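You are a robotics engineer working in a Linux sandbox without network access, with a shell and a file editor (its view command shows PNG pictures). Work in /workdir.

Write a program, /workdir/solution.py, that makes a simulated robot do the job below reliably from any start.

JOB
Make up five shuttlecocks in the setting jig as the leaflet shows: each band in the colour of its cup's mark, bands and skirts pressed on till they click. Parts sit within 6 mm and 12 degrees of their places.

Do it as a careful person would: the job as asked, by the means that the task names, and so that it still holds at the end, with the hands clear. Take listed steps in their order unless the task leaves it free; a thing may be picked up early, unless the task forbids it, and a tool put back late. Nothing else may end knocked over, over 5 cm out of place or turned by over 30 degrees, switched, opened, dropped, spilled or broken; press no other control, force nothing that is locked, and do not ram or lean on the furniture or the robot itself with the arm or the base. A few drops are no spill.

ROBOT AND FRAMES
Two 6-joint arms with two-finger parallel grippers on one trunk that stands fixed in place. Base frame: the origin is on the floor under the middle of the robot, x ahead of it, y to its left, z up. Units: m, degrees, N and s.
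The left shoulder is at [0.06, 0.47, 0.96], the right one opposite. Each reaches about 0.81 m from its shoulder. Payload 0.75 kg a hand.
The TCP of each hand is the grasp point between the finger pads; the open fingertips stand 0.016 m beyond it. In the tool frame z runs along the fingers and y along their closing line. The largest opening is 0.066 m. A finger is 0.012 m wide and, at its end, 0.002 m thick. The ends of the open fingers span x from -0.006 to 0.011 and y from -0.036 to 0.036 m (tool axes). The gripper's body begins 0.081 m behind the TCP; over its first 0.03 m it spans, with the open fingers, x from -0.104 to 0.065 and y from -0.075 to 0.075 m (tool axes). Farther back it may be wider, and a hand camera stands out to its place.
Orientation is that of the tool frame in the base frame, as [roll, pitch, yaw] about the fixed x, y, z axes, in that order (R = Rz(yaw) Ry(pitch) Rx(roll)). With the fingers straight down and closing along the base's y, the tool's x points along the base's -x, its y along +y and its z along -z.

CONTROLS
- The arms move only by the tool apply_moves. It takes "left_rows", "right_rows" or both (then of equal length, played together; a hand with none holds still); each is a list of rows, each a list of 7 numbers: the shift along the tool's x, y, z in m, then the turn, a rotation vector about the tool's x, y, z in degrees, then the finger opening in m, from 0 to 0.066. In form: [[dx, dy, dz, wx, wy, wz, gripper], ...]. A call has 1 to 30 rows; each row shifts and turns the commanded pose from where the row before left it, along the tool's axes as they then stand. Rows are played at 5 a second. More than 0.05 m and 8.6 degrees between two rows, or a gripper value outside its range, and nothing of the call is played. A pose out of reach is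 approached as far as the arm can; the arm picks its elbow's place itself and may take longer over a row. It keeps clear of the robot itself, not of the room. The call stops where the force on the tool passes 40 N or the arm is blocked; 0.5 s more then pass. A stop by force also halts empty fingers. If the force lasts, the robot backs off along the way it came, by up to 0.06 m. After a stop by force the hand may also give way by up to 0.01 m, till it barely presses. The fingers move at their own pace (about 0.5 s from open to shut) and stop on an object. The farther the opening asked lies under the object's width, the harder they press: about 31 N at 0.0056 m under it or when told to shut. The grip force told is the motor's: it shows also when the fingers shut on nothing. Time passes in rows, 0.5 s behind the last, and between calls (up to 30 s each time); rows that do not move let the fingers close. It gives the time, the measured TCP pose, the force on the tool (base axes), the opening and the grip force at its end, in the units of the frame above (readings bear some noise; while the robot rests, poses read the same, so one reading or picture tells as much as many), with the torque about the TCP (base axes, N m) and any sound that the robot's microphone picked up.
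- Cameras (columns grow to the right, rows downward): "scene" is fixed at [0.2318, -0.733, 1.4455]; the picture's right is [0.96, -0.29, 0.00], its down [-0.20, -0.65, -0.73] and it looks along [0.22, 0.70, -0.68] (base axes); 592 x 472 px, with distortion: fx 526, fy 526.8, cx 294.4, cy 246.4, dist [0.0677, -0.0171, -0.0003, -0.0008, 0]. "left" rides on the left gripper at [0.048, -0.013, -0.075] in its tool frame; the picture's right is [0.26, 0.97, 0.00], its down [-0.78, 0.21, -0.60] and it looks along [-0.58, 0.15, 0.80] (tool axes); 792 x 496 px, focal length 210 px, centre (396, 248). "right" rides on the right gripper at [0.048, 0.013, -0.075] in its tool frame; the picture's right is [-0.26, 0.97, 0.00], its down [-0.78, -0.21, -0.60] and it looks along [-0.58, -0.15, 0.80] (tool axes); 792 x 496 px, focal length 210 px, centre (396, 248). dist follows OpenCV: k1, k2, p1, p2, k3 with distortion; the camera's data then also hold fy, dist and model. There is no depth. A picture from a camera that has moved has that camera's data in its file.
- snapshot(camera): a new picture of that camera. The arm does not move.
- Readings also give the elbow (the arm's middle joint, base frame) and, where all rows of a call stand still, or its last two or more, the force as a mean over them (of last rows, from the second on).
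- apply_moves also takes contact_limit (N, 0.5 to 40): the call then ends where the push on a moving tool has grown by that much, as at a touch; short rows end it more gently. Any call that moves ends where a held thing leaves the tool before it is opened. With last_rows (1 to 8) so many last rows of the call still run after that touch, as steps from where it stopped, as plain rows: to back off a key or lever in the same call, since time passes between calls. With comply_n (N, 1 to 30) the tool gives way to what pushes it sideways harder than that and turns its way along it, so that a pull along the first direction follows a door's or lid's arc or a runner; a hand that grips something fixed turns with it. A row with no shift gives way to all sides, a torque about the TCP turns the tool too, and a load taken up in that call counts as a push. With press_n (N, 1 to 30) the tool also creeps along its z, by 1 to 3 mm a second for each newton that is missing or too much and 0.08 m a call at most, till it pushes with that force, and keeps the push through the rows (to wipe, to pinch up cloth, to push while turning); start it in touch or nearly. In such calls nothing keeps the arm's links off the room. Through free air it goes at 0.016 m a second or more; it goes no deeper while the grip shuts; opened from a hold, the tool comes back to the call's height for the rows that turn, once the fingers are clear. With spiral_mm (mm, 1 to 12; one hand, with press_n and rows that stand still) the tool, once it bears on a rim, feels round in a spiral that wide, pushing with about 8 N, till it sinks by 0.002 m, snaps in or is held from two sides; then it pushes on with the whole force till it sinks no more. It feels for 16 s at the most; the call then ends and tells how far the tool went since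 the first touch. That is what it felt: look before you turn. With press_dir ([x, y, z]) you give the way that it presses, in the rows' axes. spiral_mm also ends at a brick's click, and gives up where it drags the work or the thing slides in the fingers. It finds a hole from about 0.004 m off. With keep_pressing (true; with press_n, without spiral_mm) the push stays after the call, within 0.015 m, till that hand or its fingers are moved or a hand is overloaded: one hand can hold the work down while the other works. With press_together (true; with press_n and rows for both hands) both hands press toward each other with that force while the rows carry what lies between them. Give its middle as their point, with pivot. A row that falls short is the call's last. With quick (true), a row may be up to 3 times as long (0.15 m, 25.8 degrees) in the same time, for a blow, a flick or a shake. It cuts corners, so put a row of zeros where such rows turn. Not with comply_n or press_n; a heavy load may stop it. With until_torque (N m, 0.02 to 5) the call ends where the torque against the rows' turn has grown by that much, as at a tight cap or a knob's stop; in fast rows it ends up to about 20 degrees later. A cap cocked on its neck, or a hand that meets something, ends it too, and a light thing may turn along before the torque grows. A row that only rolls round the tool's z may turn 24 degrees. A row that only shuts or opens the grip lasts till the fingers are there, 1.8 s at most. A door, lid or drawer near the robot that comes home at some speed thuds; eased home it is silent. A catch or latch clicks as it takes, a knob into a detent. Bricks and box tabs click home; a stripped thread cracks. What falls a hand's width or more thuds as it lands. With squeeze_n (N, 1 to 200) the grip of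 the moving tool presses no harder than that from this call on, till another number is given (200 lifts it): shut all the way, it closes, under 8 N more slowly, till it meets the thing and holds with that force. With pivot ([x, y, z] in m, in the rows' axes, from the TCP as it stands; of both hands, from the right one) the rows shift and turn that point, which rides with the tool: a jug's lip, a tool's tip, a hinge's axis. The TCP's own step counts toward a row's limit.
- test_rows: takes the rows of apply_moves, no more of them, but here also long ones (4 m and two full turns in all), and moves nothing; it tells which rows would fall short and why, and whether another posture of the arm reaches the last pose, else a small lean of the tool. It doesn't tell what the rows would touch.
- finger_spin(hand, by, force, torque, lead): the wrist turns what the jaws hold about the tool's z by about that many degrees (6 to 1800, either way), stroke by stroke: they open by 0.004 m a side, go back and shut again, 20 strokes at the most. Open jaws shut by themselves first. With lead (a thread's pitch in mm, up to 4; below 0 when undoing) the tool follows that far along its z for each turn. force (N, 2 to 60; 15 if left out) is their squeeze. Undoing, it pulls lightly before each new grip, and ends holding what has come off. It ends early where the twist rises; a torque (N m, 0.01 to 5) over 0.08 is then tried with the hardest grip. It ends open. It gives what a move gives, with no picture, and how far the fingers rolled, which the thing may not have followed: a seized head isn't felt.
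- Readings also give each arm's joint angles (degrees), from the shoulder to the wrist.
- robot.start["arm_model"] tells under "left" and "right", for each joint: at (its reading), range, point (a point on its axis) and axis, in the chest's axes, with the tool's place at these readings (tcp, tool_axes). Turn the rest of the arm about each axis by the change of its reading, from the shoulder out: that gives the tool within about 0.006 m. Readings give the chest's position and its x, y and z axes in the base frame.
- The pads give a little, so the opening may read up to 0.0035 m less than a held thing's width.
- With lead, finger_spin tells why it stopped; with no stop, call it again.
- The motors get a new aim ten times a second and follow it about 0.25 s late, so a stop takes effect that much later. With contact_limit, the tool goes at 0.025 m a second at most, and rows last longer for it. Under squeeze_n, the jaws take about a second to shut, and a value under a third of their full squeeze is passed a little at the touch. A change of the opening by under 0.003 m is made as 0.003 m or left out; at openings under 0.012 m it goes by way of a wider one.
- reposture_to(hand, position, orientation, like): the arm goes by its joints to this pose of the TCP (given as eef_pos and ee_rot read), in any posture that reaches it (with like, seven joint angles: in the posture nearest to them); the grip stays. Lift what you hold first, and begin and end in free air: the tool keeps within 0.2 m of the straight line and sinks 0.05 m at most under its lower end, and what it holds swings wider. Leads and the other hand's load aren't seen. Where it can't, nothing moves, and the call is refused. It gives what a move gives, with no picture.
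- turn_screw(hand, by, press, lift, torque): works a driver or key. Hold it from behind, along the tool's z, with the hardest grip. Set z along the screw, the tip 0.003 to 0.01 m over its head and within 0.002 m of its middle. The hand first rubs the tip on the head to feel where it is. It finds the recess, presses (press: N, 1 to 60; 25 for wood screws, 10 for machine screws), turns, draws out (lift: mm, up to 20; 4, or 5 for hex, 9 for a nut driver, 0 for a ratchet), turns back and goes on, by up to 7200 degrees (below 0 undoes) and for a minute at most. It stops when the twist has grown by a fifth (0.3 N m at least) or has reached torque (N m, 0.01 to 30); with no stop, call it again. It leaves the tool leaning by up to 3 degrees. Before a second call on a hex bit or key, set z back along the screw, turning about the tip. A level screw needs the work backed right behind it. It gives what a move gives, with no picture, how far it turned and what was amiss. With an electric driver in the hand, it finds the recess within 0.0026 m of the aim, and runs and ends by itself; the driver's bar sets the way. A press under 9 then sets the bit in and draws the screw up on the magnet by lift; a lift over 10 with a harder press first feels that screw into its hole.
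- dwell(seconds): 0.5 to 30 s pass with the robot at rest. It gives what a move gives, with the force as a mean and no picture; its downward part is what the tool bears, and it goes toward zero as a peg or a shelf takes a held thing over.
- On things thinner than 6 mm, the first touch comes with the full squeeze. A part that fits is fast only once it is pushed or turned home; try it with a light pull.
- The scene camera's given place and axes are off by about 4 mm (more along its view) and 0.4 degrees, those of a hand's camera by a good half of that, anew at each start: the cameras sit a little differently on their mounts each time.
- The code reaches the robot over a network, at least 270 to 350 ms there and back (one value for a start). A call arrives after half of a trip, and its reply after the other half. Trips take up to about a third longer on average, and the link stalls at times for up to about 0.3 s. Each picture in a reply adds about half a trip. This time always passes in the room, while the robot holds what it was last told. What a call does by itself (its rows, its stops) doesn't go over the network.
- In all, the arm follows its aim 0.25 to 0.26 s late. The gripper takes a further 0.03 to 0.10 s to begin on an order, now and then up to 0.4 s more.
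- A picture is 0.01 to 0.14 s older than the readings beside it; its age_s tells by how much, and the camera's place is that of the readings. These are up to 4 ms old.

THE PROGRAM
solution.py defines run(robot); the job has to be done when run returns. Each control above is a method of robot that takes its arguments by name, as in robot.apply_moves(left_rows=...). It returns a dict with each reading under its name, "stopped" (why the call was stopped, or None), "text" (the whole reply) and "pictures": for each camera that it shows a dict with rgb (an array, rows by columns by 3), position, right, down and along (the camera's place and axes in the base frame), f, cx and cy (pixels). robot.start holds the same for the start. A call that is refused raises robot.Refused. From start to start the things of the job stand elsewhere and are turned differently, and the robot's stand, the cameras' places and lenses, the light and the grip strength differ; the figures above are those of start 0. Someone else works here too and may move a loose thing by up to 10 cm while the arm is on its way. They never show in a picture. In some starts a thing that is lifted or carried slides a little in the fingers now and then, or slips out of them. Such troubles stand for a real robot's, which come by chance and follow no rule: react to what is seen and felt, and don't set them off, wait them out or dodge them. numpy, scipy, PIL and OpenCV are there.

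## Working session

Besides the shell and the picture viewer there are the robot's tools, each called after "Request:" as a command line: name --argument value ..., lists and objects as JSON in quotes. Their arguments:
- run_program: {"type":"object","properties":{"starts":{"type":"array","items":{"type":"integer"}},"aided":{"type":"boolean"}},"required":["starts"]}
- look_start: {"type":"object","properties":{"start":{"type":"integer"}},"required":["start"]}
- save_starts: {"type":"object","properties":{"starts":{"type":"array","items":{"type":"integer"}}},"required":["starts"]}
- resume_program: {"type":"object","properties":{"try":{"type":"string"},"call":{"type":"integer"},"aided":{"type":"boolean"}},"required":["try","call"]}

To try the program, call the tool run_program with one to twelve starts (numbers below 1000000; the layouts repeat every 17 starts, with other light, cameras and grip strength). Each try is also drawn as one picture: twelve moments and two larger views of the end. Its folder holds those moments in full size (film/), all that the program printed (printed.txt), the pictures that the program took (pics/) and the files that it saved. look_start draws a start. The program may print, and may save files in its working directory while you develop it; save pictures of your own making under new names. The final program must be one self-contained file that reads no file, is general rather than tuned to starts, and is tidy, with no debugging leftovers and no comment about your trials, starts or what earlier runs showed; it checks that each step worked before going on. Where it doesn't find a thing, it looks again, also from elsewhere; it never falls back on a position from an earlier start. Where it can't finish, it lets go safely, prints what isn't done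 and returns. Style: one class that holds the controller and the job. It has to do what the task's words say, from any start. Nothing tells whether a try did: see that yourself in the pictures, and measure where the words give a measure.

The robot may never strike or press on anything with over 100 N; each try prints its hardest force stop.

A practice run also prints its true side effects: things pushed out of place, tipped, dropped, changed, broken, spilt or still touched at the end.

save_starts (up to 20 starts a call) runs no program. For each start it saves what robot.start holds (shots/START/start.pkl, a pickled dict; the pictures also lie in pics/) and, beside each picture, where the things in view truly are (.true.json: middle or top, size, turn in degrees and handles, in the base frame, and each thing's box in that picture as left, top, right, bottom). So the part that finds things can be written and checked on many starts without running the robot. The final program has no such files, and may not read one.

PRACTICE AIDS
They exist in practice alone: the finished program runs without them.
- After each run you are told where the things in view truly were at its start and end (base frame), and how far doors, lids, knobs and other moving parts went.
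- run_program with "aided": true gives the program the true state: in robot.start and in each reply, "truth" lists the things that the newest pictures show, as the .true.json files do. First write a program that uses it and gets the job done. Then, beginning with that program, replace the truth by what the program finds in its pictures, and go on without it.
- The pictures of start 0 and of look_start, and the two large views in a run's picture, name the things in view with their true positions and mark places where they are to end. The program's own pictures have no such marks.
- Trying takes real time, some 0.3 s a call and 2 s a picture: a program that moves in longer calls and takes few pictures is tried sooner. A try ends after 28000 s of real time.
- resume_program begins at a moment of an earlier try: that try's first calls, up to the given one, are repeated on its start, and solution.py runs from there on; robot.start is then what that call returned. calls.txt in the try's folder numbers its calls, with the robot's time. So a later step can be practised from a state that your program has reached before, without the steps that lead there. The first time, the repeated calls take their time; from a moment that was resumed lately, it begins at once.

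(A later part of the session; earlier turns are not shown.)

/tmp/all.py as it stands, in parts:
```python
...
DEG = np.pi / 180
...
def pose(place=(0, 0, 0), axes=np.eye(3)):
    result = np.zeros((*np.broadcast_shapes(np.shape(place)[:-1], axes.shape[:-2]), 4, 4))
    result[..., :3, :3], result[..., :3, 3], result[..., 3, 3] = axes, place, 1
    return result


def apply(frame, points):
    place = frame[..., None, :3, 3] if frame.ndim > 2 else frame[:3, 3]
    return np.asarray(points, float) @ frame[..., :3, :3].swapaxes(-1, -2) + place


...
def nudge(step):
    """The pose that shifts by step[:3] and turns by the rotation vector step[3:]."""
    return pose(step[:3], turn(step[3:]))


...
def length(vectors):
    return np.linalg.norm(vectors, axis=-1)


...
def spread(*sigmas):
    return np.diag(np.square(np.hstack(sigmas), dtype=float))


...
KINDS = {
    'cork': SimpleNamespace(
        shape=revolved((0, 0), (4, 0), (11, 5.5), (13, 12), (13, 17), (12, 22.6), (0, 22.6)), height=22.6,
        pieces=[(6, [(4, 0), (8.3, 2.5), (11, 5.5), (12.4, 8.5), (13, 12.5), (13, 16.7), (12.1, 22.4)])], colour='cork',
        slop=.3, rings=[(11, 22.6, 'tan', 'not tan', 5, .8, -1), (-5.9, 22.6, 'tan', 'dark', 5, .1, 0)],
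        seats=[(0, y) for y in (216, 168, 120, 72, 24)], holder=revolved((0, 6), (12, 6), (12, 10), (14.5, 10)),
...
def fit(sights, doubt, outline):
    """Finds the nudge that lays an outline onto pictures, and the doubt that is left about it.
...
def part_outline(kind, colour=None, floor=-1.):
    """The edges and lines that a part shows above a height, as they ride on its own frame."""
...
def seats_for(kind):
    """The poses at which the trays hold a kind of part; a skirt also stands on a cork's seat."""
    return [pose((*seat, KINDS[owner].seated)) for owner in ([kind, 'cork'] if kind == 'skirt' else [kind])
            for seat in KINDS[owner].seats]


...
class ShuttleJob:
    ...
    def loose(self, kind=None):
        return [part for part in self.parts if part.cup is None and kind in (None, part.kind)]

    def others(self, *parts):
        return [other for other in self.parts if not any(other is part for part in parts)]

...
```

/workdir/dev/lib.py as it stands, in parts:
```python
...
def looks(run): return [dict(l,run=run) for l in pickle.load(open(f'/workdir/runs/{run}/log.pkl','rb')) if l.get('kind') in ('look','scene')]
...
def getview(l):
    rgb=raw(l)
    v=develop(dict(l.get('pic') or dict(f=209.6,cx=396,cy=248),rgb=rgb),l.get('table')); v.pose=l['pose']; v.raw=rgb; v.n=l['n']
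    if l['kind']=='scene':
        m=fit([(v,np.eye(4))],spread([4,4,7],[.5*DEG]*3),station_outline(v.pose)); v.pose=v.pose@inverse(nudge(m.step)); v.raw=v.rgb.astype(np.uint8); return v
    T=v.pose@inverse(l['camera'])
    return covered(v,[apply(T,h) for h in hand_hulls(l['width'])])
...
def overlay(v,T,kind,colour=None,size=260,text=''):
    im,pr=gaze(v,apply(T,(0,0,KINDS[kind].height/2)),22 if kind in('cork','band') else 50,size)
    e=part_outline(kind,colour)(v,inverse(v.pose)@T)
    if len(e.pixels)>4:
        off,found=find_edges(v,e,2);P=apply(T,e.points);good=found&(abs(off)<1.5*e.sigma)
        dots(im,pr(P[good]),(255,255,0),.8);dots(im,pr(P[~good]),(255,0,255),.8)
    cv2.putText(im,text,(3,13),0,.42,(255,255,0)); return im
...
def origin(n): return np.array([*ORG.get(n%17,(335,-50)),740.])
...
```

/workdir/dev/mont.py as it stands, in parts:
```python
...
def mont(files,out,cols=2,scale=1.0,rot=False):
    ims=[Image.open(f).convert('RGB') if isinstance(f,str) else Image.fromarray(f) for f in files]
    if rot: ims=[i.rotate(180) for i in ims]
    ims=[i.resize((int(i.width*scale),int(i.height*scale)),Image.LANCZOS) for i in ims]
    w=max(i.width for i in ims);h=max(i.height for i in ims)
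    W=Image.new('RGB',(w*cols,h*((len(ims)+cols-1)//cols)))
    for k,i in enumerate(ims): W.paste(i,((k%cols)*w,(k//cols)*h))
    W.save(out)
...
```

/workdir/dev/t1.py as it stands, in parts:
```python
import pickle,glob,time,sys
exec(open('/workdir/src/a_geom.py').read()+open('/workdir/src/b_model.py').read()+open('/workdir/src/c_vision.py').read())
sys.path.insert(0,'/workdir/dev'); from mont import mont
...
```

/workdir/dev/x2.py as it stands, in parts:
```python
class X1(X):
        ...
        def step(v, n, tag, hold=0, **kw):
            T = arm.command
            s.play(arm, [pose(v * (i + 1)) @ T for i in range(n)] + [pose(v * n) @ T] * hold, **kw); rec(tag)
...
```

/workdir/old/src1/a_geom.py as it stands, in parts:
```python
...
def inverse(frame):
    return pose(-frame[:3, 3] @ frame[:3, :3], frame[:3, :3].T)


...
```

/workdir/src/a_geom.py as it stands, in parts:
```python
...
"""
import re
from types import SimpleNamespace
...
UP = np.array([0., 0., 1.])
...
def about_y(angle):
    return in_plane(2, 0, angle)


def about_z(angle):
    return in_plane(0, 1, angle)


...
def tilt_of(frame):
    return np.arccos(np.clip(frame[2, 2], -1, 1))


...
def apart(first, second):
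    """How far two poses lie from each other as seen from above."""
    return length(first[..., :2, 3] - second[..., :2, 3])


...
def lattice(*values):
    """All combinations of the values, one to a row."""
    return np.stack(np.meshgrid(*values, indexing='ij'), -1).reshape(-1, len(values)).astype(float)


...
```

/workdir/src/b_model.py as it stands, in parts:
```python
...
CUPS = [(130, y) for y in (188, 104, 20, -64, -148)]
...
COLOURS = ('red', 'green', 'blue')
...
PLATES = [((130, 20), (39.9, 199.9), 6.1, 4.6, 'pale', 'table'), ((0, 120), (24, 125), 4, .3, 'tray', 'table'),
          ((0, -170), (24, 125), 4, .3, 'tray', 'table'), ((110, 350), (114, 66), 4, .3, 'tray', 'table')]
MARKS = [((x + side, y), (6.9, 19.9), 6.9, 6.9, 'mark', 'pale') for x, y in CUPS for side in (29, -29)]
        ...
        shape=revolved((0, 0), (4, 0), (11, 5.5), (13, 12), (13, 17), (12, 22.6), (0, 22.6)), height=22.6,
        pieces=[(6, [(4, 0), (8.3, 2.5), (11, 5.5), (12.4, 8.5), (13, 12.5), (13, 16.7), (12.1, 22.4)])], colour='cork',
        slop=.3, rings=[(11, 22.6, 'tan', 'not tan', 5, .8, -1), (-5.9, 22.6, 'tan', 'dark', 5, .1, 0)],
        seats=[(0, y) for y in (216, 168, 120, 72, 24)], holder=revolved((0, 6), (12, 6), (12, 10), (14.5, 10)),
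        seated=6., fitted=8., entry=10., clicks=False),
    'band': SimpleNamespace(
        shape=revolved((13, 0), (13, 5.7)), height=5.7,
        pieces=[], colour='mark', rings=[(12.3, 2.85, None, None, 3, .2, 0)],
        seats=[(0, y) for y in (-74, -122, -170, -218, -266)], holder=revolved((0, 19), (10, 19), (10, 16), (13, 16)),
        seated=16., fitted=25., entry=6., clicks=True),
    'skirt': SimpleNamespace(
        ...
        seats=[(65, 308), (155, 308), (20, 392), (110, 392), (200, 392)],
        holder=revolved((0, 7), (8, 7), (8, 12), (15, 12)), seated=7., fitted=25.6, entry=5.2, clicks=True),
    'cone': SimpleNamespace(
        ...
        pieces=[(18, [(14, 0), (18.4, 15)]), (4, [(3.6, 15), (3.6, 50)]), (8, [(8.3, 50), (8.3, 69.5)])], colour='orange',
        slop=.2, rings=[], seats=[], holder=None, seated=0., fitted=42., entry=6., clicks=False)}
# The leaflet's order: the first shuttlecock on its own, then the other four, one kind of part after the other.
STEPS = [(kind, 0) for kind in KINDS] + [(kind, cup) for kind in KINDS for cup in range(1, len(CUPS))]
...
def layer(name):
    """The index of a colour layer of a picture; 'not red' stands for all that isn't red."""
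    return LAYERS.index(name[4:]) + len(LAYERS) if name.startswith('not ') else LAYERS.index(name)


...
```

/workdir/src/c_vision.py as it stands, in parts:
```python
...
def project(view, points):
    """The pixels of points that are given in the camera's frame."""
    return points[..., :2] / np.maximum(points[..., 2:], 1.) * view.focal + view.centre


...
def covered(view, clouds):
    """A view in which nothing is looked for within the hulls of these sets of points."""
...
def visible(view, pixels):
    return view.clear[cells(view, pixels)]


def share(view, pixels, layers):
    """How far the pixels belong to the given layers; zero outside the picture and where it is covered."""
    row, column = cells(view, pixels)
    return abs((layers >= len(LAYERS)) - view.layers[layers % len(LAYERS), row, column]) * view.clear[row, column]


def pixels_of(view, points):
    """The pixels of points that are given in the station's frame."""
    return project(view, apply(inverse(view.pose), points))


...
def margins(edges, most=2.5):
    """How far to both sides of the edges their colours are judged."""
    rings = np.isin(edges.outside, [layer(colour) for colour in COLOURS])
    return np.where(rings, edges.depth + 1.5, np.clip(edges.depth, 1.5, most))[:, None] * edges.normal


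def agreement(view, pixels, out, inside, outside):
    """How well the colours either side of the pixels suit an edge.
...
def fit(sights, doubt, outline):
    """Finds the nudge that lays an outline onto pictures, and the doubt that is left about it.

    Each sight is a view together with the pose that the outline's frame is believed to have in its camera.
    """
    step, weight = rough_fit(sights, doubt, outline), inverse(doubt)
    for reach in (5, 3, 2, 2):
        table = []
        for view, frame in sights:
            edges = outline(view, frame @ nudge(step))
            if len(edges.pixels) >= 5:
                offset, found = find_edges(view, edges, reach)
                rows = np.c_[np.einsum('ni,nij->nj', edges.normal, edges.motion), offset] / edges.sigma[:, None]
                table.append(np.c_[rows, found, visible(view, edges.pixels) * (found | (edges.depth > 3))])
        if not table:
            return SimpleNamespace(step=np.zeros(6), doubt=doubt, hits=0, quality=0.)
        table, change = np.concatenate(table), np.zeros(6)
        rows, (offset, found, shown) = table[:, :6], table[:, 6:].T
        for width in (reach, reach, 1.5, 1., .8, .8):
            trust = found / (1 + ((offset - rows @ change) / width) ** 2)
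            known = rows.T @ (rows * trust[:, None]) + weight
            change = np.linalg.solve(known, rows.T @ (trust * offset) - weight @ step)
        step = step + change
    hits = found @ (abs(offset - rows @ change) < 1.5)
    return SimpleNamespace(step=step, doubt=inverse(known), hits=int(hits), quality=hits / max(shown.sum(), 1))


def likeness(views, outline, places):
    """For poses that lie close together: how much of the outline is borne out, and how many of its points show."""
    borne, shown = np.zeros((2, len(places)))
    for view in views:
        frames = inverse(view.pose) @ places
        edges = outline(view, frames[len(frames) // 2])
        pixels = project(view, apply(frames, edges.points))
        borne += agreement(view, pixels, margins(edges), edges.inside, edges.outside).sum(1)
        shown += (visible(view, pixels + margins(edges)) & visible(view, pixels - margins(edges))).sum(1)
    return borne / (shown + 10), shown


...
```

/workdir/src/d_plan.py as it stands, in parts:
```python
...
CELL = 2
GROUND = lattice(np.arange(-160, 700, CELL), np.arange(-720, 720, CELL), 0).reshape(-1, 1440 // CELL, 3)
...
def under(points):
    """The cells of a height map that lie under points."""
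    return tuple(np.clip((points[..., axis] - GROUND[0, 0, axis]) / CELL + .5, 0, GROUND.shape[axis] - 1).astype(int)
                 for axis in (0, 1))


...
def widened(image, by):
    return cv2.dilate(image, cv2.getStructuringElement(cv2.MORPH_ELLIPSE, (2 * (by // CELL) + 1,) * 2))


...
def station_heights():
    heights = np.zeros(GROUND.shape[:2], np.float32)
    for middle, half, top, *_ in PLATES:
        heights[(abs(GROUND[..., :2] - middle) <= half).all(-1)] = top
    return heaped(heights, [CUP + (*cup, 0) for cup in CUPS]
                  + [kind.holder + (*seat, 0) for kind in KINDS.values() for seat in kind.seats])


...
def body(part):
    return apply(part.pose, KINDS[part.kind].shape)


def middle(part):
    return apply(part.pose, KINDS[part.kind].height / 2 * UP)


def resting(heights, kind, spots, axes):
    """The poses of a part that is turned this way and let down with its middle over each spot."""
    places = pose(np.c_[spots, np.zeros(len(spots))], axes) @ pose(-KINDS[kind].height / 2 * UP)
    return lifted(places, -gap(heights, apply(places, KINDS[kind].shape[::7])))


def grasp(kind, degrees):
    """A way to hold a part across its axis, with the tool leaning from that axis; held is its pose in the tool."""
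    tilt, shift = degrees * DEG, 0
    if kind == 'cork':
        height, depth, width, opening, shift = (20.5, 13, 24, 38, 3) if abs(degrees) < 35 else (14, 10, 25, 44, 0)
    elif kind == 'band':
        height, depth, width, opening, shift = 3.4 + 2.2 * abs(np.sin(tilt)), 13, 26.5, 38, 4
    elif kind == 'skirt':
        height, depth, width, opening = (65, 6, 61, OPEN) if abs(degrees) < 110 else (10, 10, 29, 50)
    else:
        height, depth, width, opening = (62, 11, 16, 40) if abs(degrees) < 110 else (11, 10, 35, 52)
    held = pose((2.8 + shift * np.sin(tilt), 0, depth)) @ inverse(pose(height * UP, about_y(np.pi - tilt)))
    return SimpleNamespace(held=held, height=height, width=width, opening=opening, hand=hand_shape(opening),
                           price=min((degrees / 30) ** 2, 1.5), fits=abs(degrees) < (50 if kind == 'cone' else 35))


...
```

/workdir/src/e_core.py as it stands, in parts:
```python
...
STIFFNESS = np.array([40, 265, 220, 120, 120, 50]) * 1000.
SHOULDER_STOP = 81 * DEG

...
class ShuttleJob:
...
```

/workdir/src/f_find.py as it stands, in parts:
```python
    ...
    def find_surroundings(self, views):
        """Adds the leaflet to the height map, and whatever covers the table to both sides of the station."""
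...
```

View /workdir/pics/a.png

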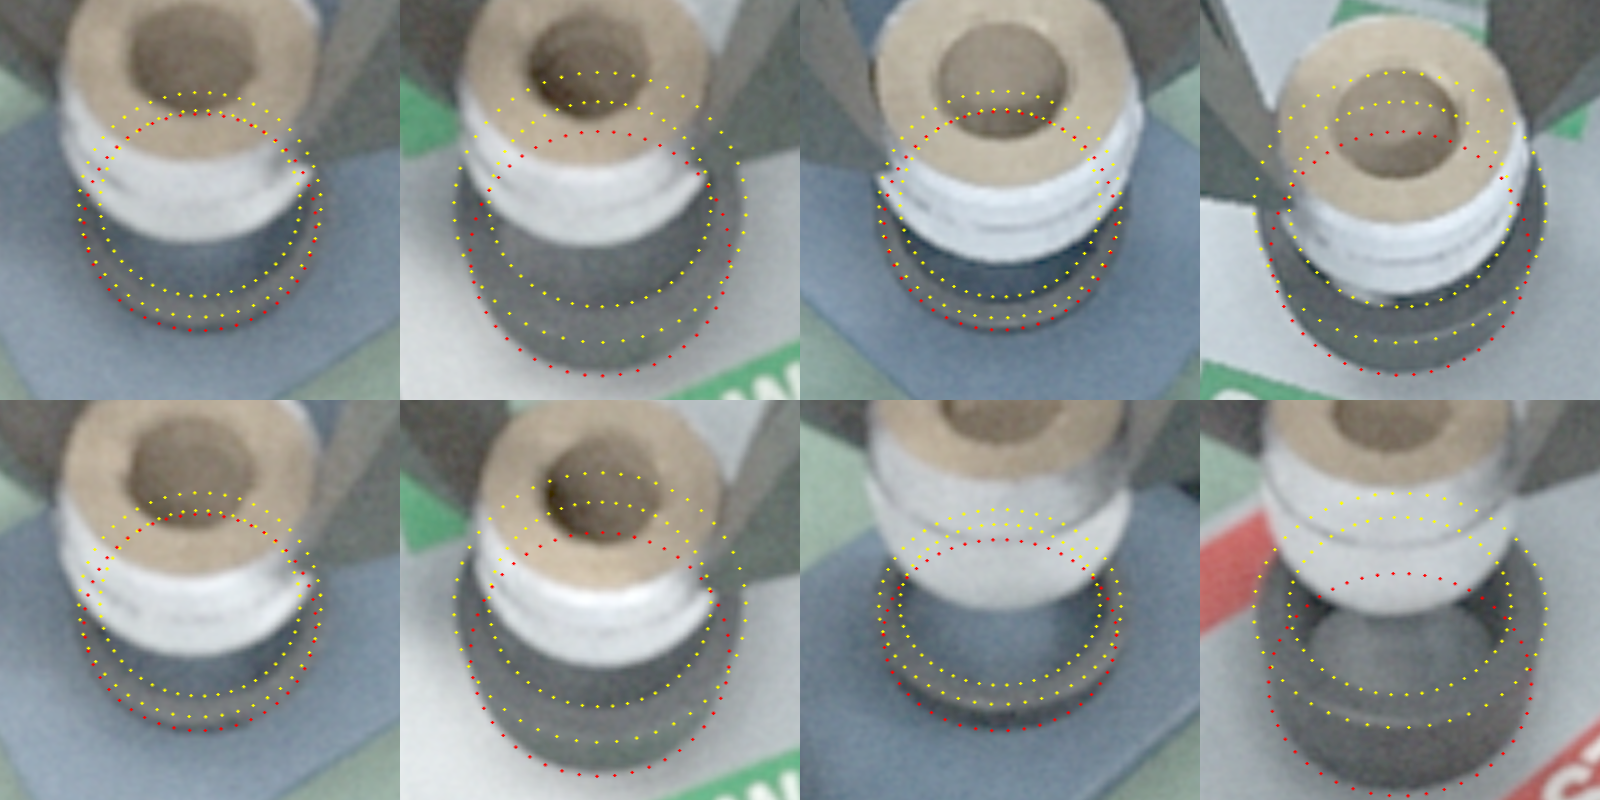

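```bash
cd /workdir/dev && export OMP_NUM_THREADS=1 && cat > t6.py <<'E'
from lib import *
D=[]
for l in looks('012_start1')+looks('013_start1'):
    kind,st=(l['tag'].split()+[''])[:2]
    if l['held'] is None or st not in('gripped','lifted') or kind not in('cork',):continue
    D.append((getview(l),inverse(l['camera'])@l['held']))
S=[]
for run in ('014_start0','014_start2','014_start15'):
    V=[getview(l) for l in looks(run) if l['kind']=='look']
    for T in seats_for('cork'): S.append(([(v,inverse(v.pose)@T) for v in sorted(V,key=lambda v:length(v.pose[:3,3]-T[:3,3]))[:3]]))
K=KINDS['cork']
for top,rt,dome,rtan,rh in ((22.6,12.1,0,11,5.9),(21.6,12.1,-1,11,5.9),(22,11.6,-1,11.3,6),(22,11.6,-1.5,11.3,6),(22,11.8,-1,11.5,6),(21.5,11.6,-1,11.3,6),(22.5,11.6,-1,11.3,6)):
    K.pieces=[(6,[(4,0+dome),(8.3,2.5+dome),(11,5.5+dome),(12.4,8.5+dome),(13,12.5+dome),(13,16.7),(rt,top)])]
    K.rings=[(rtan,top,'tan','not tan',5,.8,-1),(-rh,top,'tan','dark',5,.1,0)]
    A=np.eye(6);A[0,4]=-20;A[1,3]=20;R=[]
    for v,F in D:
        m=fit([(v,F)],A@spread(3,.3,3,np.array([2,6,.01])*DEG)@A.T,part_outline('cork'))
        R.append(np.r_[apply(nudge(m.step),(0,0,12))-(0,0,12),m.step[4]/DEG,m.quality])
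    Q=[]
    for s in S:
        m=fit(s,spread(3,3,3,np.array([.1,.1,.01])*DEG),part_outline('cork'));Q.append(np.r_[m.step[:3],m.quality])
    print((top,rt,dome,rtan,rh),np.mean(R,0),np.std(R,0)[:4],R[-1][[0,2]],'seat',np.mean(Q,0),np.std(Q,0))
E
python t6.py
```

```text
(22.6, 12.1, 0, 11, 5.9) [-1.18 -0.13  0.26  0.91  0.96] [0.14 0.3  0.36 0.58] [-1.4   0.63] seat [-0.16  0.23 -0.75  0.98] [0.19 0.36 0.54 0.02]
(21.6, 12.1, -1, 11, 5.9) [-1.15 -0.14  1.24  0.91  0.96] [0.14 0.29 0.36 0.59] [-1.38  1.63] seat [-0.13  0.19  0.17  0.98] [0.16 0.31 0.46 0.02]
(22, 11.6, -1, 11.3, 6) [-0.91 -0.08  0.52  0.93  0.95] [0.16 0.23 0.49 0.69] [-1.21  1.39] seat [-0.12  0.18  0.    0.98] [0.16 0.32 0.51 0.01]
(22, 11.6, -1.5, 11.3, 6) [-0.61 -0.05  0.22  0.44  0.95] [0.11 0.18 0.37 0.65] [-0.53  0.85] seat [-0.05  0.07 -0.08  0.98] [0.13 0.2  0.39 0.01]
(22, 11.8, -1, 11.5, 6) [-0.81 -0.08  0.24  1.24  0.96] [0.13 0.21 0.5  0.76] [-1.03  1.11] seat [-0.09  0.12 -0.17  0.98] [0.14 0.24 0.42 0.02]
(21.5, 11.6, -1, 11.3, 6) [-1.22 -0.11  1.32  1.46  0.94] [0.34 0.3  0.59 0.72] [-1.86  2.39] seat [-0.17  0.26  0.53  0.97] [0.21 0.41 0.63 0.02]
(22.5, 11.6, -1, 11.3, 6) [-0.61 -0.06 -0.29  0.44  0.95] [0.11 0.18 0.38 0.64] [-0.54  0.36] seat [-0.05  0.06 -0.58  0.98] [0.13 0.16 0.35 0.01]
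```

```bash
cd /workdir/dev && export OMP_NUM_THREADS=1 && sed -i 's/^for top,rt,dome,rtan,rh in .*/for top,rt,dome,rtan,rh in ((22,11.8,-2,11.5,6),(22,11.8,-2.5,11.5,6),(21.7,11.8,-2.5,11.5,6),(21.7,11.6,-2.5,11.3,5.9),(22,11.6,-2,11.3,5.9)):/' t6.py && python t6.py
```

```text
(22, 11.8, -2, 11.5, 6) [-0.2  -0.03 -0.36  0.25  0.96] [0.35 0.15 0.29 0.64] [ 0.41 -0.04] seat [ 0.15 -0.25 -0.59  0.97] [0.39 0.58 0.93 0.02]
(22, 11.8, -2.5, 11.5, 6) [ 0.09  0.   -0.65 -0.24  0.96] [0.55 0.17 0.24 0.57] [ 1.08 -0.57] seat [ 0.2  -0.29 -0.6   0.97] [0.34 0.5  0.85 0.03]
(21.7, 11.8, -2.5, 11.5, 6) [-0.08 -0.01 -0.18  0.05  0.96] [0.43 0.15 0.26 0.62] [0.68 0.04] seat [ 0.17 -0.25 -0.3   0.97] [0.34 0.48 0.81 0.03]
(21.7, 11.6, -2.5, 11.3, 5.9) [-0.34 -0.02  0.5  -0.81  0.96] [0.4  0.16 0.22 0.59] [0.36 0.45] seat [ 0.13 -0.18 -0.04  0.98] [0.35 0.49 0.83 0.02]
(22, 11.6, -2, 11.3, 5.9) [-0.45 -0.03  0.31 -0.63  0.96] [0.33 0.17 0.21 0.62] [0.16 0.3 ] seat [ 0.07 -0.11 -0.26  0.97] [0.3  0.41 0.71 0.02]
```

```bash
cd /workdir && python - <<'E'
p='src/b_model.py';s=open(p).read()
s=s.replace("[(4, 0), (8.3, 2.5), (11, 5.5), (12.4, 8.5), (13, 12.5), (13, 16.7), (12.1, 22.4)]","[(4, -1.5), (8.3, .9), (11, 3.9), (12.4, 6.9), (13, 10.9), (13, 16.7), (11.7, 22)]")
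s=s.replace("[(11, 22.6, 'tan', 'not tan', 5, .8, -1), (-5.9, 22.6, 'tan', 'dark', 5, .1, 0)]","[(11.4, 22, 'tan', 'not tan', 5, .8, -1), (-6, 22, 'tan', 'dark', 5, .1, 0)]")
s=s.replace("(12.3, 2.85,","(12.5, 2.85,")
open(p,'w').write(s)
E
cat dev/x4.py
```

```text
class X1(X):
    def pick(s, arm, kind, at, held, opening, above, **kw):
        T = s.over(arm, at, held); arm.opening = opening; arm.held = None
        s.go_to(arm, T, above + 8); s.look(arm, kind + ' above')
        s.settle(arm, lifted(T, above)); s.move(arm, T, pace=2); s.look(arm, kind + ' around')
        s.grip(arm, 0, **kw)
        now = s.tool(arm); h = inverse(now) @ T @ held; h[1, 3] = 0; arm.held = h
        s.look(arm, kind + ' gripped'); s.tell(kind, at)
        s.move(arm, lifted(T, 15), pace=3); s.look(arm, kind + ' lifted'); s.tell(kind, at); s.say('expect', (s.tool(arm) @ h)[:3, 3])
    def put(s, arm, kind, at, above, touch, force, opening, z=125):
        T = s.over(arm, at, arm.held)
        s.go_to(arm, T, above + 8, z); s.look(arm, kind + ' over'); s.tell(kind, at); s.say('expect', (s.tool(arm) @ arm.held)[:3, 3])
        s.settle(arm, lifted(T, above)); s.look(arm, kind + ' hover')
        s.move(arm, lifted(T, touch), pace=1.5, free=False); s.look(arm, kind + ' touch'); s.tell(kind, at)
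        push = 0
        while push < force:
            h = (s.tool(arm) - T)[2, 3]
            ok = s.push_step(arm, lifted(T, h - 1.2), push)
            click = 'heard' in s.reply['text']
            if (s.tool(arm) - T)[2, 3] > h - .7 or h < -3: push += 3
            if click: s.look(arm, kind + ' pressing'); s.tell(kind, at)
            if click or not ok or h < -3: break
        if force: s.push_step(arm, s.tool(arm), 0)
        s.grip(arm, opening); s.move(arm, lifted(s.tool(arm), 25), pace=3); s.look(arm, kind + ' left'); s.tell(kind, at); s.tell('cork', at)
        arm.held = None
    def wedge(s, arm, at, tilt):
        arm.opening = 48
        T = s.over(arm, at, grasp(56, tilt, 16))
        s.move(arm, lifted(T, 18)); s.settle(arm, lifted(T, 18), .7, 3); s.move(arm, lifted(T, 6), pace=2, free=False); s.look(arm, 'skirt wedge'); push = 0
        while push < 31:
            h = (s.tool(arm) - T)[2, 3]
            ok = s.push_step(arm, lifted(T, h - 1.5), push)
            if (s.tool(arm) - T)[2, 3] > h - .8: push += 3
            if 'heard' in s.reply['text'] or not ok or h < -12: break
        s.look(arm, 'skirt wedged'); s.tell('skirt', at)
        s.push_step(arm, s.tool(arm), 0); s.grip(arm, 35); s.move(arm, lifted(T, 30), pace=3); s.look(arm, 'skirt unwedged'); s.tell('skirt', at)
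    def go(s):
        s.boot()
        L, R = s.arms
        for arm, cork, cup in ((R, 4, 4), (L, 0, 0), (L, 1, 2)):
            a, b = np.r_[SEATS['cork'][cork], 6], np.r_[CUPS[cup], 8]
            s.pick(arm, 'cork', a, grasp(20.5, s.tilt_for(arm, 20, a, b)), 38, 9, squeeze_n=200); s.put(arm, 'cork', b, 13, 9, 6, 34)
            if arm is R: s.home(R)
        a, b = np.r_[SEATS['skirt'][4], 7], np.r_[CUPS[2], 25.6]
        s.pick(L, 'skirt', a, grasp(65, 28 * DEG, 6), 66, 16, squeeze_n=200); s.put(L, 'skirt', b, 9, 4, 30, 66, 170)
        a, b = np.r_[SEATS['skirt'][1], 7], np.r_[CUPS[0], 25.6]
        s.pick(L, 'skirt', a, grasp(65, 20 * DEG, 6), 66, 16, squeeze_n=12); s.put(L, 'skirt', b, 9, 4, 3, 66, 170); s.wedge(L, b, 28 * DEG)
        a, b = np.r_[SEATS['skirt'][0], 7], np.r_[SEATS['cork'][4], 6]
        s.pick(L, 'skirt', a, grasp(65, 0, 6), 66, 16, squeeze_n=12); s.put(L, 'skirt', b, 9, 3, 3, 66, 170); s.home(L)
        a, b = np.r_[SEATS['cork'][4], 6], np.r_[CUPS[4], 25.6]
        s.pick(R, 'skirt', a, grasp(65, 0, 6), 66, 16, squeeze_n=200); s.put(R, 'skirt', b, 9, 4, 30, 66, 130)
        a = np.r_[min((t['at'][:2] for t in s.first if 'cone' in t['name']), key=lambda p: abs(length(p + s.o[:2] - (60, -470)) - 500)), 0]
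        s.pick(R, 'cone', a, grasp(63, 20 * DEG, 11), 40, 18); s.put(R, 'cone', np.r_[CUPS[4], 44], 25, 5, 3, 30, 180); s.home(R)
def run(robot): X1(robot).main()
```

```bash
cd /workdir && python - <<'E'
p='src/b_model.py';s=open(p).read()
s=s.replace("seated=6., fitted=8., entry=10., clicks=False)","seated=6., fitted=8., entry=10., clicks=False, lying=(30, 60, 90, 180), size=26.)")
s=s.replace("seated=16., fitted=25., entry=6., clicks=True)","seated=16., fitted=25., entry=6., clicks=True, lying=(30,), size=20.)")
s=s.replace("seated=7., fitted=25.6, entry=5.2, clicks=True)","seated=7., fitted=25.6, entry=5.2, clicks=True, lying=(72, 180), size=60.)")
s=s.replace("seated=0., fitted=42., entry=6., clicks=False)","seated=0., fitted=42., entry=6., clicks=False, lying=(74, 100), size=40.)")
open(p,'w').write(s)

p='src/c_vision.py';s=open(p).read()
s=s.replace('''def likeness(views, outline, places):''','''def likeness(views, outline, places, margin=2.5):''')
s=s.replace('''        pixels = project(view, apply(frames, edges.points))
        borne += agreement(view, pixels, margins(edges), edges.inside, edges.outside).sum(1)
        shown += (visible(view, pixels + margins(edges)) & visible(view, pixels - margins(edges))).sum(1)
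''','''        pixels, out = project(view, apply(frames, edges.points)), margins(edges, margin)
        borne += agreement(view, pixels, out, edges.inside, edges.outside).sum(1)
        shown += (visible(view, pixels + out) & visible(view, pixels - out)).sum(1)
''')
s=s.replace("hits=0, quality=0.)","hits=0, shown=0, quality=0.)")
s=s.replace("hits=int(hits), quality=hits / max(shown.sum(), 1))","hits=int(hits), shown=int(shown.sum()), quality=hits / (shown.sum() + 5))")
open(p,'w').write(s)

p='src/d_plan.py';s=open(p).read()
s=s.replace('''def grasp(kind, degrees):''','''def settled(heights, kind, place):
    """Rounds a measured pose off to a seat or to standing upright, where it is close to that."""
    centre = place @ pose(KINDS[kind].height / 2 * UP)
    if tilt_of(place) > (12 if kind == 'band' else 6) * DEG:
        return place
    seats = [seat for seat in seats_for(kind) if apart(seat, centre) < 2.5]
    upright = seats[0] if seats else resting(heights, kind, centre[None, :2, 3], np.eye(3))[0]
    return upright if abs(upright[2, 3] - place[2, 3]) < 4 else place


def wobble(height, axes, shifts, turns):
    """The doubt about a part that may be shifted and turned along these axes about a point of its own axis."""
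    effect = np.kron(np.eye(2), axes)
    effect[:3] += np.cross(height * UP, effect[3:], axisb=0, axisc=0)
    return effect @ spread(shifts, np.multiply(turns, DEG)) @ effect.T


def grasp(kind, degrees):''')
open(p,'w').write(s)
E
cat >> src/f_find.py <<'E'

    def read_marks(self, views):
        spots = np.array([lattice((x - 33, x - 25, x + 25, x + 33), y + np.arange(-18, 19, 3), 7) for x, y in CUPS])
        votes = [sum(share(view, pixels_of(view, spots), layer(colour)).sum(1) for view in views) for colour in COLOURS]
        self.marks = [COLOURS[index] for index in np.argmax(votes, 0)]

    def facing(self, views, spot, *without):
        """The sharpest views of a spot, with the parts that stand before it covered."""
        around = spot + lattice((-12, 12), (-12, 12), 0)
        views = [view for view in views if visible(view, pixels_of(view, around)).any()]
        views = sorted(views, key=lambda view: length(view.pose[:3, 3] - spot) / view.focal[0])[:4]
        return [covered(view, [body(part)[::5] for part in self.others(*without)
                               if length(middle(part) - view.pose[:3, 3]) < length(spot - view.pose[:3, 3])]) for view in views]

    def refine(self, views, part, shift, degrees):
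        """Corrects a loose part's pose, which is about this far off, by laying its outline onto the views."""
        doubt = wobble(KINDS[part.kind].height / 2, part.pose[:3, :3].T, (shift, shift, shift / 3), [degrees] * 3)
        match = fit([(view, inverse(view.pose) @ part.pose) for view in views], doubt, part_outline(part.kind, part.colour))
        if match.quality > SURE:
            part.pose = settled(self.ground, part.kind, part.pose @ nudge(match.step))
        return match

    def examine(self, views, kind, colour, spot):
        """How well a part that stands or lies near a spot suits the views, and that part."""
        model, heights, guesses = KINDS[kind], self.heights(), []
        views = self.facing(views, np.r_[spot, heights[under(spot)] + model.height / 2])
        seats = [seat for seat in seats_for(kind) if length(seat[:2, 3] - spot) < 10]
        spots = spot + lattice(*[np.arange(-3, 4) * model.size / 8] * 2)
        for degrees in (0, *model.lying):
            for heading in range(0, 360, 30 if degrees % 180 else 360):
                places = resting(heights, kind, spots, about_z(heading * DEG) @ about_y(degrees * DEG))
                scores, _ = likeness(views, part_outline(kind, colour), places, 7)
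                guesses.append((scores.max() + .05 * (degrees == 0), places[scores.argmax()]))
        places = seats + [place for _, place in sorted(guesses, key=lambda guess: -guess[0])[:2]]
        parts = [SimpleNamespace(kind=kind, colour=colour, pose=place, cup=None) for place in places]
        return max([(self.refine(views, part, model.size / 12, 10).quality, part) for part in parts], key=lambda found: found[0])

    def sites(self, views, kind, colour):
        """The spots at which a part's colour shows from all sides without a known thing being there."""
        points, votes, seen = GROUND + np.multiply.outer(self.ground + min(KINDS[kind].height / 2, 10), UP), 0, .5
        for view in views:
            view = covered(view, [body(part)[::5] for part in self.parts if part.kind != 'cork' or kind != 'band'])
            pixels, weight = pixels_of(view, points), view.focal[0] / length(points - view.pose[:3, 3])
            votes = votes + weight * share(view, pixels, layer(colour or KINDS[kind].colour))
            seen = seen + weight * visible(view, pixels)
        votes = np.float32(votes / seen * (self.ground < 30) * (GROUND[..., 0] > -85))
        for (centre, half, top, _, plate, _), mark in zip(PLATES + MARKS, [None] * len(PLATES) + list(np.repeat(self.marks, 2))):
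            if plate == 'pale' and kind in ('cork', 'skirt') or plate == 'mark' and mark == colour:
                votes[(abs(GROUND[..., :2] - centre) <= np.add(half, 2)).all(-1) & (self.ground < 7)] = 0
        votes = cv2.GaussianBlur(votes, (0, 0), max(KINDS[kind].size / 4, 9) / CELL)
        peaks = (votes == widened(votes, 12)) & (votes > .3 * votes.max())
        return list(GROUND[peaks][np.argsort(-votes[peaks])[:12], :2])

    def missing(self):
        """The kind and colour of each part that the job needs and that isn't known to be anywhere."""
        needed = Counter(self.wanted(kind, cup) for kind, cup in STEPS)
        return needed - Counter((part.kind, part.colour) for part in self.parts)

    def wanted(self, kind, cup):
        return kind, self.marks[cup] if kind == 'band' else None

    def take_stock(self, views):
        """Finds all loose parts anew: on their seats, where they last were, and then wherever their colour shows."""
        former = self.loose()
        self.parts = self.others(*former)
        for hunting in (False, True, True):
            for kind, colour in reversed(self.missing()):
                spots = self.sites(views, kind, colour) if hunting else list(np.array(KINDS[kind].seats, float)) + [
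                    middle(part)[:2] for part in former if (part.kind, part.colour) == (kind, colour)]
                found = [self.examine(views, kind, colour, spot) for spot in np.unique(np.round(spots), axis=0)]
                for quality, part in sorted(found, key=lambda found: -found[0]):
                    free = all(length(middle(part) - middle(other)) > .6 * KINDS[kind].size for other in self.parts if other.kind == kind)
                    if quality > SURE and free and self.missing()[kind, colour]:
                        self.parts.append(part)
E
sed -i 's/^import re$/import re\nfrom collections import Counter/' src/a_geom.py
sed -i 's/^SHOULDER_STOP = 81 \* DEG/SHOULDER_STOP = 81 * DEG\n# The share of its outline that has to be found for a part to count as seen.\nSURE = .45/' src/e_core.py
cd dev && cat >> lib.py <<'E'

def fake_job():
    j=ShuttleJob.__new__(ShuttleJob); j.ground=station_heights(); j.parts=[]; j.marks=[]; j.leaflet=None; return j
def truth_parts(truth,n):
    return [(t['name'],np.array(t['centre'])*1000-origin(n),t.get('tilt',0)) for t in truth or [] if any(k in t['name'] for k in KINDS) and 'centre' in t and 'tray' not in t['name']]
def start_of(run): return int(run.split('start')[1])
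E
cat > t7.py <<'E'
from lib import *
for run in sys.argv[1:]:
    L=looks(run);V=[getview(l) for l in L];j=fake_job();t=time.time()
    j.find_surroundings(V);j.read_marks(V)
    ex=j.examine;rec=[]
    def spy(v,k,c,s):
        q,p=ex(v,k,c,s);p.q=q;rec.append(p);return q,p
    j.examine=spy
    j.take_stock(V);T=sum((truth_parts(l['truth'],start_of(run)) for l in L),[])
    print(run,j.marks,'%.0fs'%(time.time()-t),'missing',dict(j.missing()))
    for k in KINDS:
        o=[]
        for p in j.parts:
            if p.kind==k:
                n,c,ti=min((x for x in T if k in x[0]),key=lambda x:length(x[1]-middle(p)))
                o.append('%.2f %s %.0f/%d'%(p.q,str((middle(p)-c).round().astype(int)).replace('  ',' '),tilt_of(p.pose)/DEG,ti)+('' if not p.colour or p.colour in n else ' WRONG'))
        rej=sorted((p.q for p in rec if p.kind==k and all(length(middle(p)-middle(o))>8 or o.colour!=p.colour for o in j.parts)),reverse=True)[:3]
        print('  ',k,' | '.join(o),'rej',np.round(rej,2))
E
export OMP_NUM_THREADS=1; (python t7.py 014_start{0,2,7} > /tmp/o1 2>&1 & python t7.py 014_start{8,13,15} > /tmp/o2 2>&1; wait); cat /tmp/o1 /tmp/o2
```

```text
014_start0 ['green', 'blue', 'red', 'blue', 'green'] 13s missing {('skirt', None): 1}
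   cork 0.97 [0 0 0] 0/0 | 0.97 [0 0 0] 0/0 | 0.96 [0 0 0] 0/0 | 0.94 [0 0 0] 0/0 | 0.94 [0 1 5] 178/0 rej []
   band 0.95 [0 0 0] 0/0 | 0.95 [0 0 0] 0/0 | 0.76 [0 0 0] 0/0 | 0.84 [ 0 48 0] 0/0 | 0.81 [0 0 0] 0/0 rej [0.07 0.   0.  ]
   skirt 0.73 [0 0 0] 0/0 | 0.66 [90 0 0] 0/0 | 0.65 [45 84 0] 0/0 | 0.65 [0 0 0] 0/0 rej [0.26 0.26 0.25]
   cone 0.83 [0 1 0] 0/0 | 0.75 [0 0 0] 0/0 | 0.74 [1 0 0] 0/0 | 0.70 [-1 0 0] 0/0 | 0.57 [0 1 0] 0/0 rej [0.11]
014_start2 ['green', 'blue', 'red', 'blue', 'green'] 10s missing {}
   cork 0.98 [0 0 0] 0/0 | 0.97 [0 0 0] 0/0 | 0.95 [0 0 0] 0/0 | 0.95 [0 0 5] 176/0 | 0.92 [0 0 0] 0/0 rej []
   band 0.81 [0 0 0] 0/0 | 0.73 [0 0 0] 0/0 | 0.68 [0 0 0] 0/0 | 0.83 [ 0 48 0] 0/0 | 0.69 [0 0 0] 0/0 rej [0. 0. 0.]
   skirt 0.68 [45 84 0] 0/0 | 0.66 [0 0 0] 0/0 | 0.66 [90 0 0] 0/0 | 0.57 [0 0 0] 0/0 | 0.55 [0 0 0] 0/0 rej []
   cone 0.80 [0 0 0] 0/0 | 0.79 [ 0 -1 0] 0/0 | 0.79 [0 0 0] 0/0 | 0.68 [0 0 0] 0/0 | 0.55 [0 0 0] 0/0 rej [0.12]
014_start7 ['green', 'blue', 'red', 'blue', 'green'] 10s missing {}
   cork 0.98 [0 0 0] 0/0 | 0.97 [0 0 0] 0/0 | 0.97 [0 0 0] 0/0 | 0.94 [0 0 5] 173/0 | 0.86 [ 1 0 -1] 61/59 rej []
   band 0.89 [0 0 0] 0/0 | 0.90 [0 0 0] 0/0 | 0.83 [ 0 -48  0] 0/0 WRONG | 0.88 [0 0 0] 0/0 | 0.87 [ 0 48 0] 0/0 rej [0.07 0.   0.  ]
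   skirt 0.73 [0 0 0] 0/0 | 0.73 [0 0 0] 0/0 | 0.72 [0 0 0] 0/0 | 0.65 [90 0 0] 0/0 | 0.64 [45 84 0] 0/0 rej []
   cone 0.79 [0 0 0] 0/0 | 0.75 [0 0 0] 0/0 | 0.69 [0 0 0] 0/0 | 0.69 [0 0 0] 0/0 | 0.46 [434 48  0] 0/0 rej [0.39 0.26 0.22]
014_start8 ['green', 'blue', 'red', 'blue', 'green'] 10s missing {}
   cork 0.97 [0 0 0] 0/0 | 0.97 [0 0 0] 0/0 | 0.95 [0 0 0] 0/0 | 0.95 [-1 -1 -1] 0/0 | 0.94 [0 0 5] 178/0 rej []
   band 0.90 [0 0 0] 0/0 | 0.80 [ 0 -48  0] 0/0 WRONG | 0.80 [0 0 0] 0/0 | 0.89 [ 0 48 0] 0/0 | 0.77 [0 0 0] 0/0 rej [0.03 0.   0.  ]
   skirt 0.74 [0 0 0] 0/0 | 0.70 [90 0 0] 0/0 | 0.68 [0 0 0] 0/0 | 0.66 [0 0 0] 0/0 | 0.64 [0 0 0] 0/0 rej []
   cone 0.82 [0 0 0] 0/0 | 0.81 [0 0 0] 0/0 | 0.78 [ 0 -1 0] 0/0 | 0.72 [0 0 0] 0/0 | 0.59 [0 0 0] 0/0 rej [0.21 0.13]
014_start13 ['green', 'blue', 'red', 'blue', 'green'] 10s missing {}
   cork 0.96 [ 0 0 -2] 0/0 | 0.96 [0 0 0] 0/0 | 0.94 [0 0 5] 172/0 | 0.94 [0 0 5] 173/0 | 0.94 [0 0 0] 0/0 rej []
   band 0.91 [0 0 0] 0/0 | 0.94 [0 0 0] 0/0 | 0.87 [ 0 -48  0] 0/0 WRONG | 0.87 [ 0 48 0] 0/0 | 0.85 [0 0 0] 0/0 rej [0.14 0.   0.  ]
   skirt 0.72 [0 0 0] 0/0 | 0.72 [0 0 0] 0/0 | 0.71 [0 0 0] 0/0 | 0.64 [90 0 0] 0/0 | 0.62 [45 84 0] 0/0 rej []
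   cone 0.82 [-1 0 0] 0/0 | 0.79 [1 0 0] 0/0 | 0.74 [0 0 0] 0/0 | 0.67 [ 0 -1 0] 0/0 | 0.58 [0 0 0] 0/0 rej [0.52 0.17 0.14]
014_start15 ['green', 'blue', 'red', 'blue', 'green'] 11s missing {('cone', None): 1}
   cork 0.99 [0 0 0] 0/0 | 0.96 [0 0 0] 0/0 | 0.95 [0 0 5] 177/0 | 0.94 [0 0 0] 0/0 | 0.94 [0 0 0] 0/0 rej []
   band 0.82 [0 0 0] 0/0 | 0.79 [0 0 0] 0/0 | 0.77 [0 0 0] 0/0 | 0.91 [ 0 48 0] 0/0 | 0.72 [-1 0 4] 3/0 rej [0.04 0.   0.  ]
   skirt 0.74 [0 0 0] 0/0 | 0.70 [45 84 0] 0/0 | 0.70 [0 0 0] 0/0 | 0.68 [90 0 0] 0/0 | 0.60 [0 0 0] 0/0 rej []
   cone 0.77 [ 0 -1 0] 0/0 | 0.67 [0 0 0] 0/0 | 0.62 [0 0 0] 0/0 | 0.45 [0 0 0] 0/0 rej [0.34 0.34 0.28]
```

```bash
cd /workdir/dev && export OMP_NUM_THREADS=1 && cat > t8.py <<'E'
from lib import *
ims=[]
for run,kind in (('014_start15','cone'),('014_start7','cone'),('014_start13','cone'),('014_start0','skirt')):
    L=looks(run);V=[getview(l) for l in L];j=fake_job()
    j.find_surroundings(V);j.read_marks(V)
    ex=j.examine;rec=[]
    def spy(v,k,c,s):
        q,p=ex(v,k,c,s);p.q=q;p.s=s;rec.append(p);return q,p
    j.examine=spy
    j.take_stock(V)
    R=sorted([p for p in rec if p.kind==kind],key=lambda p:-p.q)
    print(run,[(round(p.q,2),p.s,middle(p).round(),int(tilt_of(p.pose)/DEG)) for p in R[3:9]])
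    print([(c.round(),t) for n,c,t in truth_parts(L[2]['truth'],start_of(run)) if kind in n])
    for p in R[4:6]:
        W=j.facing(V,middle(p),*j.parts)
        ims+=[overlay(v,p.pose,kind,None,215,'%.2f'%p.q) for v in (W*4)[:4]]
mont(ims,'../pics/a.png',8)
E
python t8.py
```

```text
014_start15 [(np.float64(0.45), array([ -22., -414.]), array([ -23., -413.,   35.]), 0), (np.float64(0.34), array([ 416., -208.]), array([ 416., -208.,   35.]), 0), (np.float64(0.34), array([ 416., -208.]), array([ 416., -208.,   35.]), 0), (np.float64(0.28), array([270., 576.]), array([280., 576.,  14.]), 100), (np.float64(0.28), array([270., 576.]), array([280., 576.,  14.]), 100), (np.float64(0.25), array([258., 618.]), array([258., 603.,  14.]), 100)]
[(array([ -56., -233.,   35.]), 0), (array([ 419., -209.,   35.]), 0), (array([ 230., -163.,   35.]), 0), (array([  71., -246.,   35.]), 0)]
014_start7 [(np.float64(0.69), array([ 172., -222.]), array([ 171., -223.,   35.]), 0), (np.float64(0.46), array([ 698., -172.]), array([ 694., -173.,   35.]), 0), (np.float64(0.39), array([ 260., -220.]), array([ 255., -220.,   35.]), 0), (np.float64(0.26), array([270., 556.]), array([260., 546.,  35.]), 0), (np.float64(0.22), array([158., 552.]), array([163., 537.,  94.]), 100), (np.float64(0.12), array([304., 602.]), array([309., 617.,  14.]), 100)]
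[(array([-59., -17.,  35.]), 0), (array([ 163., -324.,   35.]), 0), (array([ 260., -221.,   35.]), 0), (array([ 171., -223.,   35.]), 0), (array([  75., -202.,   35.]), 0)]
014_start13 [(np.float64(0.67), array([ 240., -352.]), array([ 240., -353.,   35.]), 0), (np.float64(0.58), array([ 246., -156.]), array([ 245., -157.,   35.]), 0), (np.float64(0.52), array([ 698., -296.]), array([ 680., -304.,   35.]), 0), (np.float64(0.17), array([156., 552.]), array([166., 537.,  94.]), 100), (np.float64(0.14), array([306., 602.]), array([311., 617.,  14.]), 100)]
[(array([ 240., -352.,   35.]), 0), (array([ 245., -157.,   35.]), 0), (array([ 128., -230.,   35.]), 0), (array([  70., -119.,   35.]), 0), (array([ 118., -359.,   35.]), 0)]
014_start0 [(np.float64(0.64), array([ 20., 392.]), array([ 20., 392.,  40.]), 0), (np.float64(0.26), array([122., 266.]), array([137., 251.,  22.]), 72), (np.float64(0.26), array([122., 266.]), array([137., 251.,  22.]), 72), (np.float64(0.25), array([ 65., 308.]), array([ 72., 286.,  33.]), 72), (np.float64(0.23), array([616., 458.]), array([594., 436.,  22.]), 72), (np.float64(0.23), array([616., 458.]), array([594., 436.,  22.]), 72)]
[(array([ 93., 265.,  20.]), 72), (array([155., 308.,  41.]), 0), (array([ 20., 392.,  41.]), 0)]
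```

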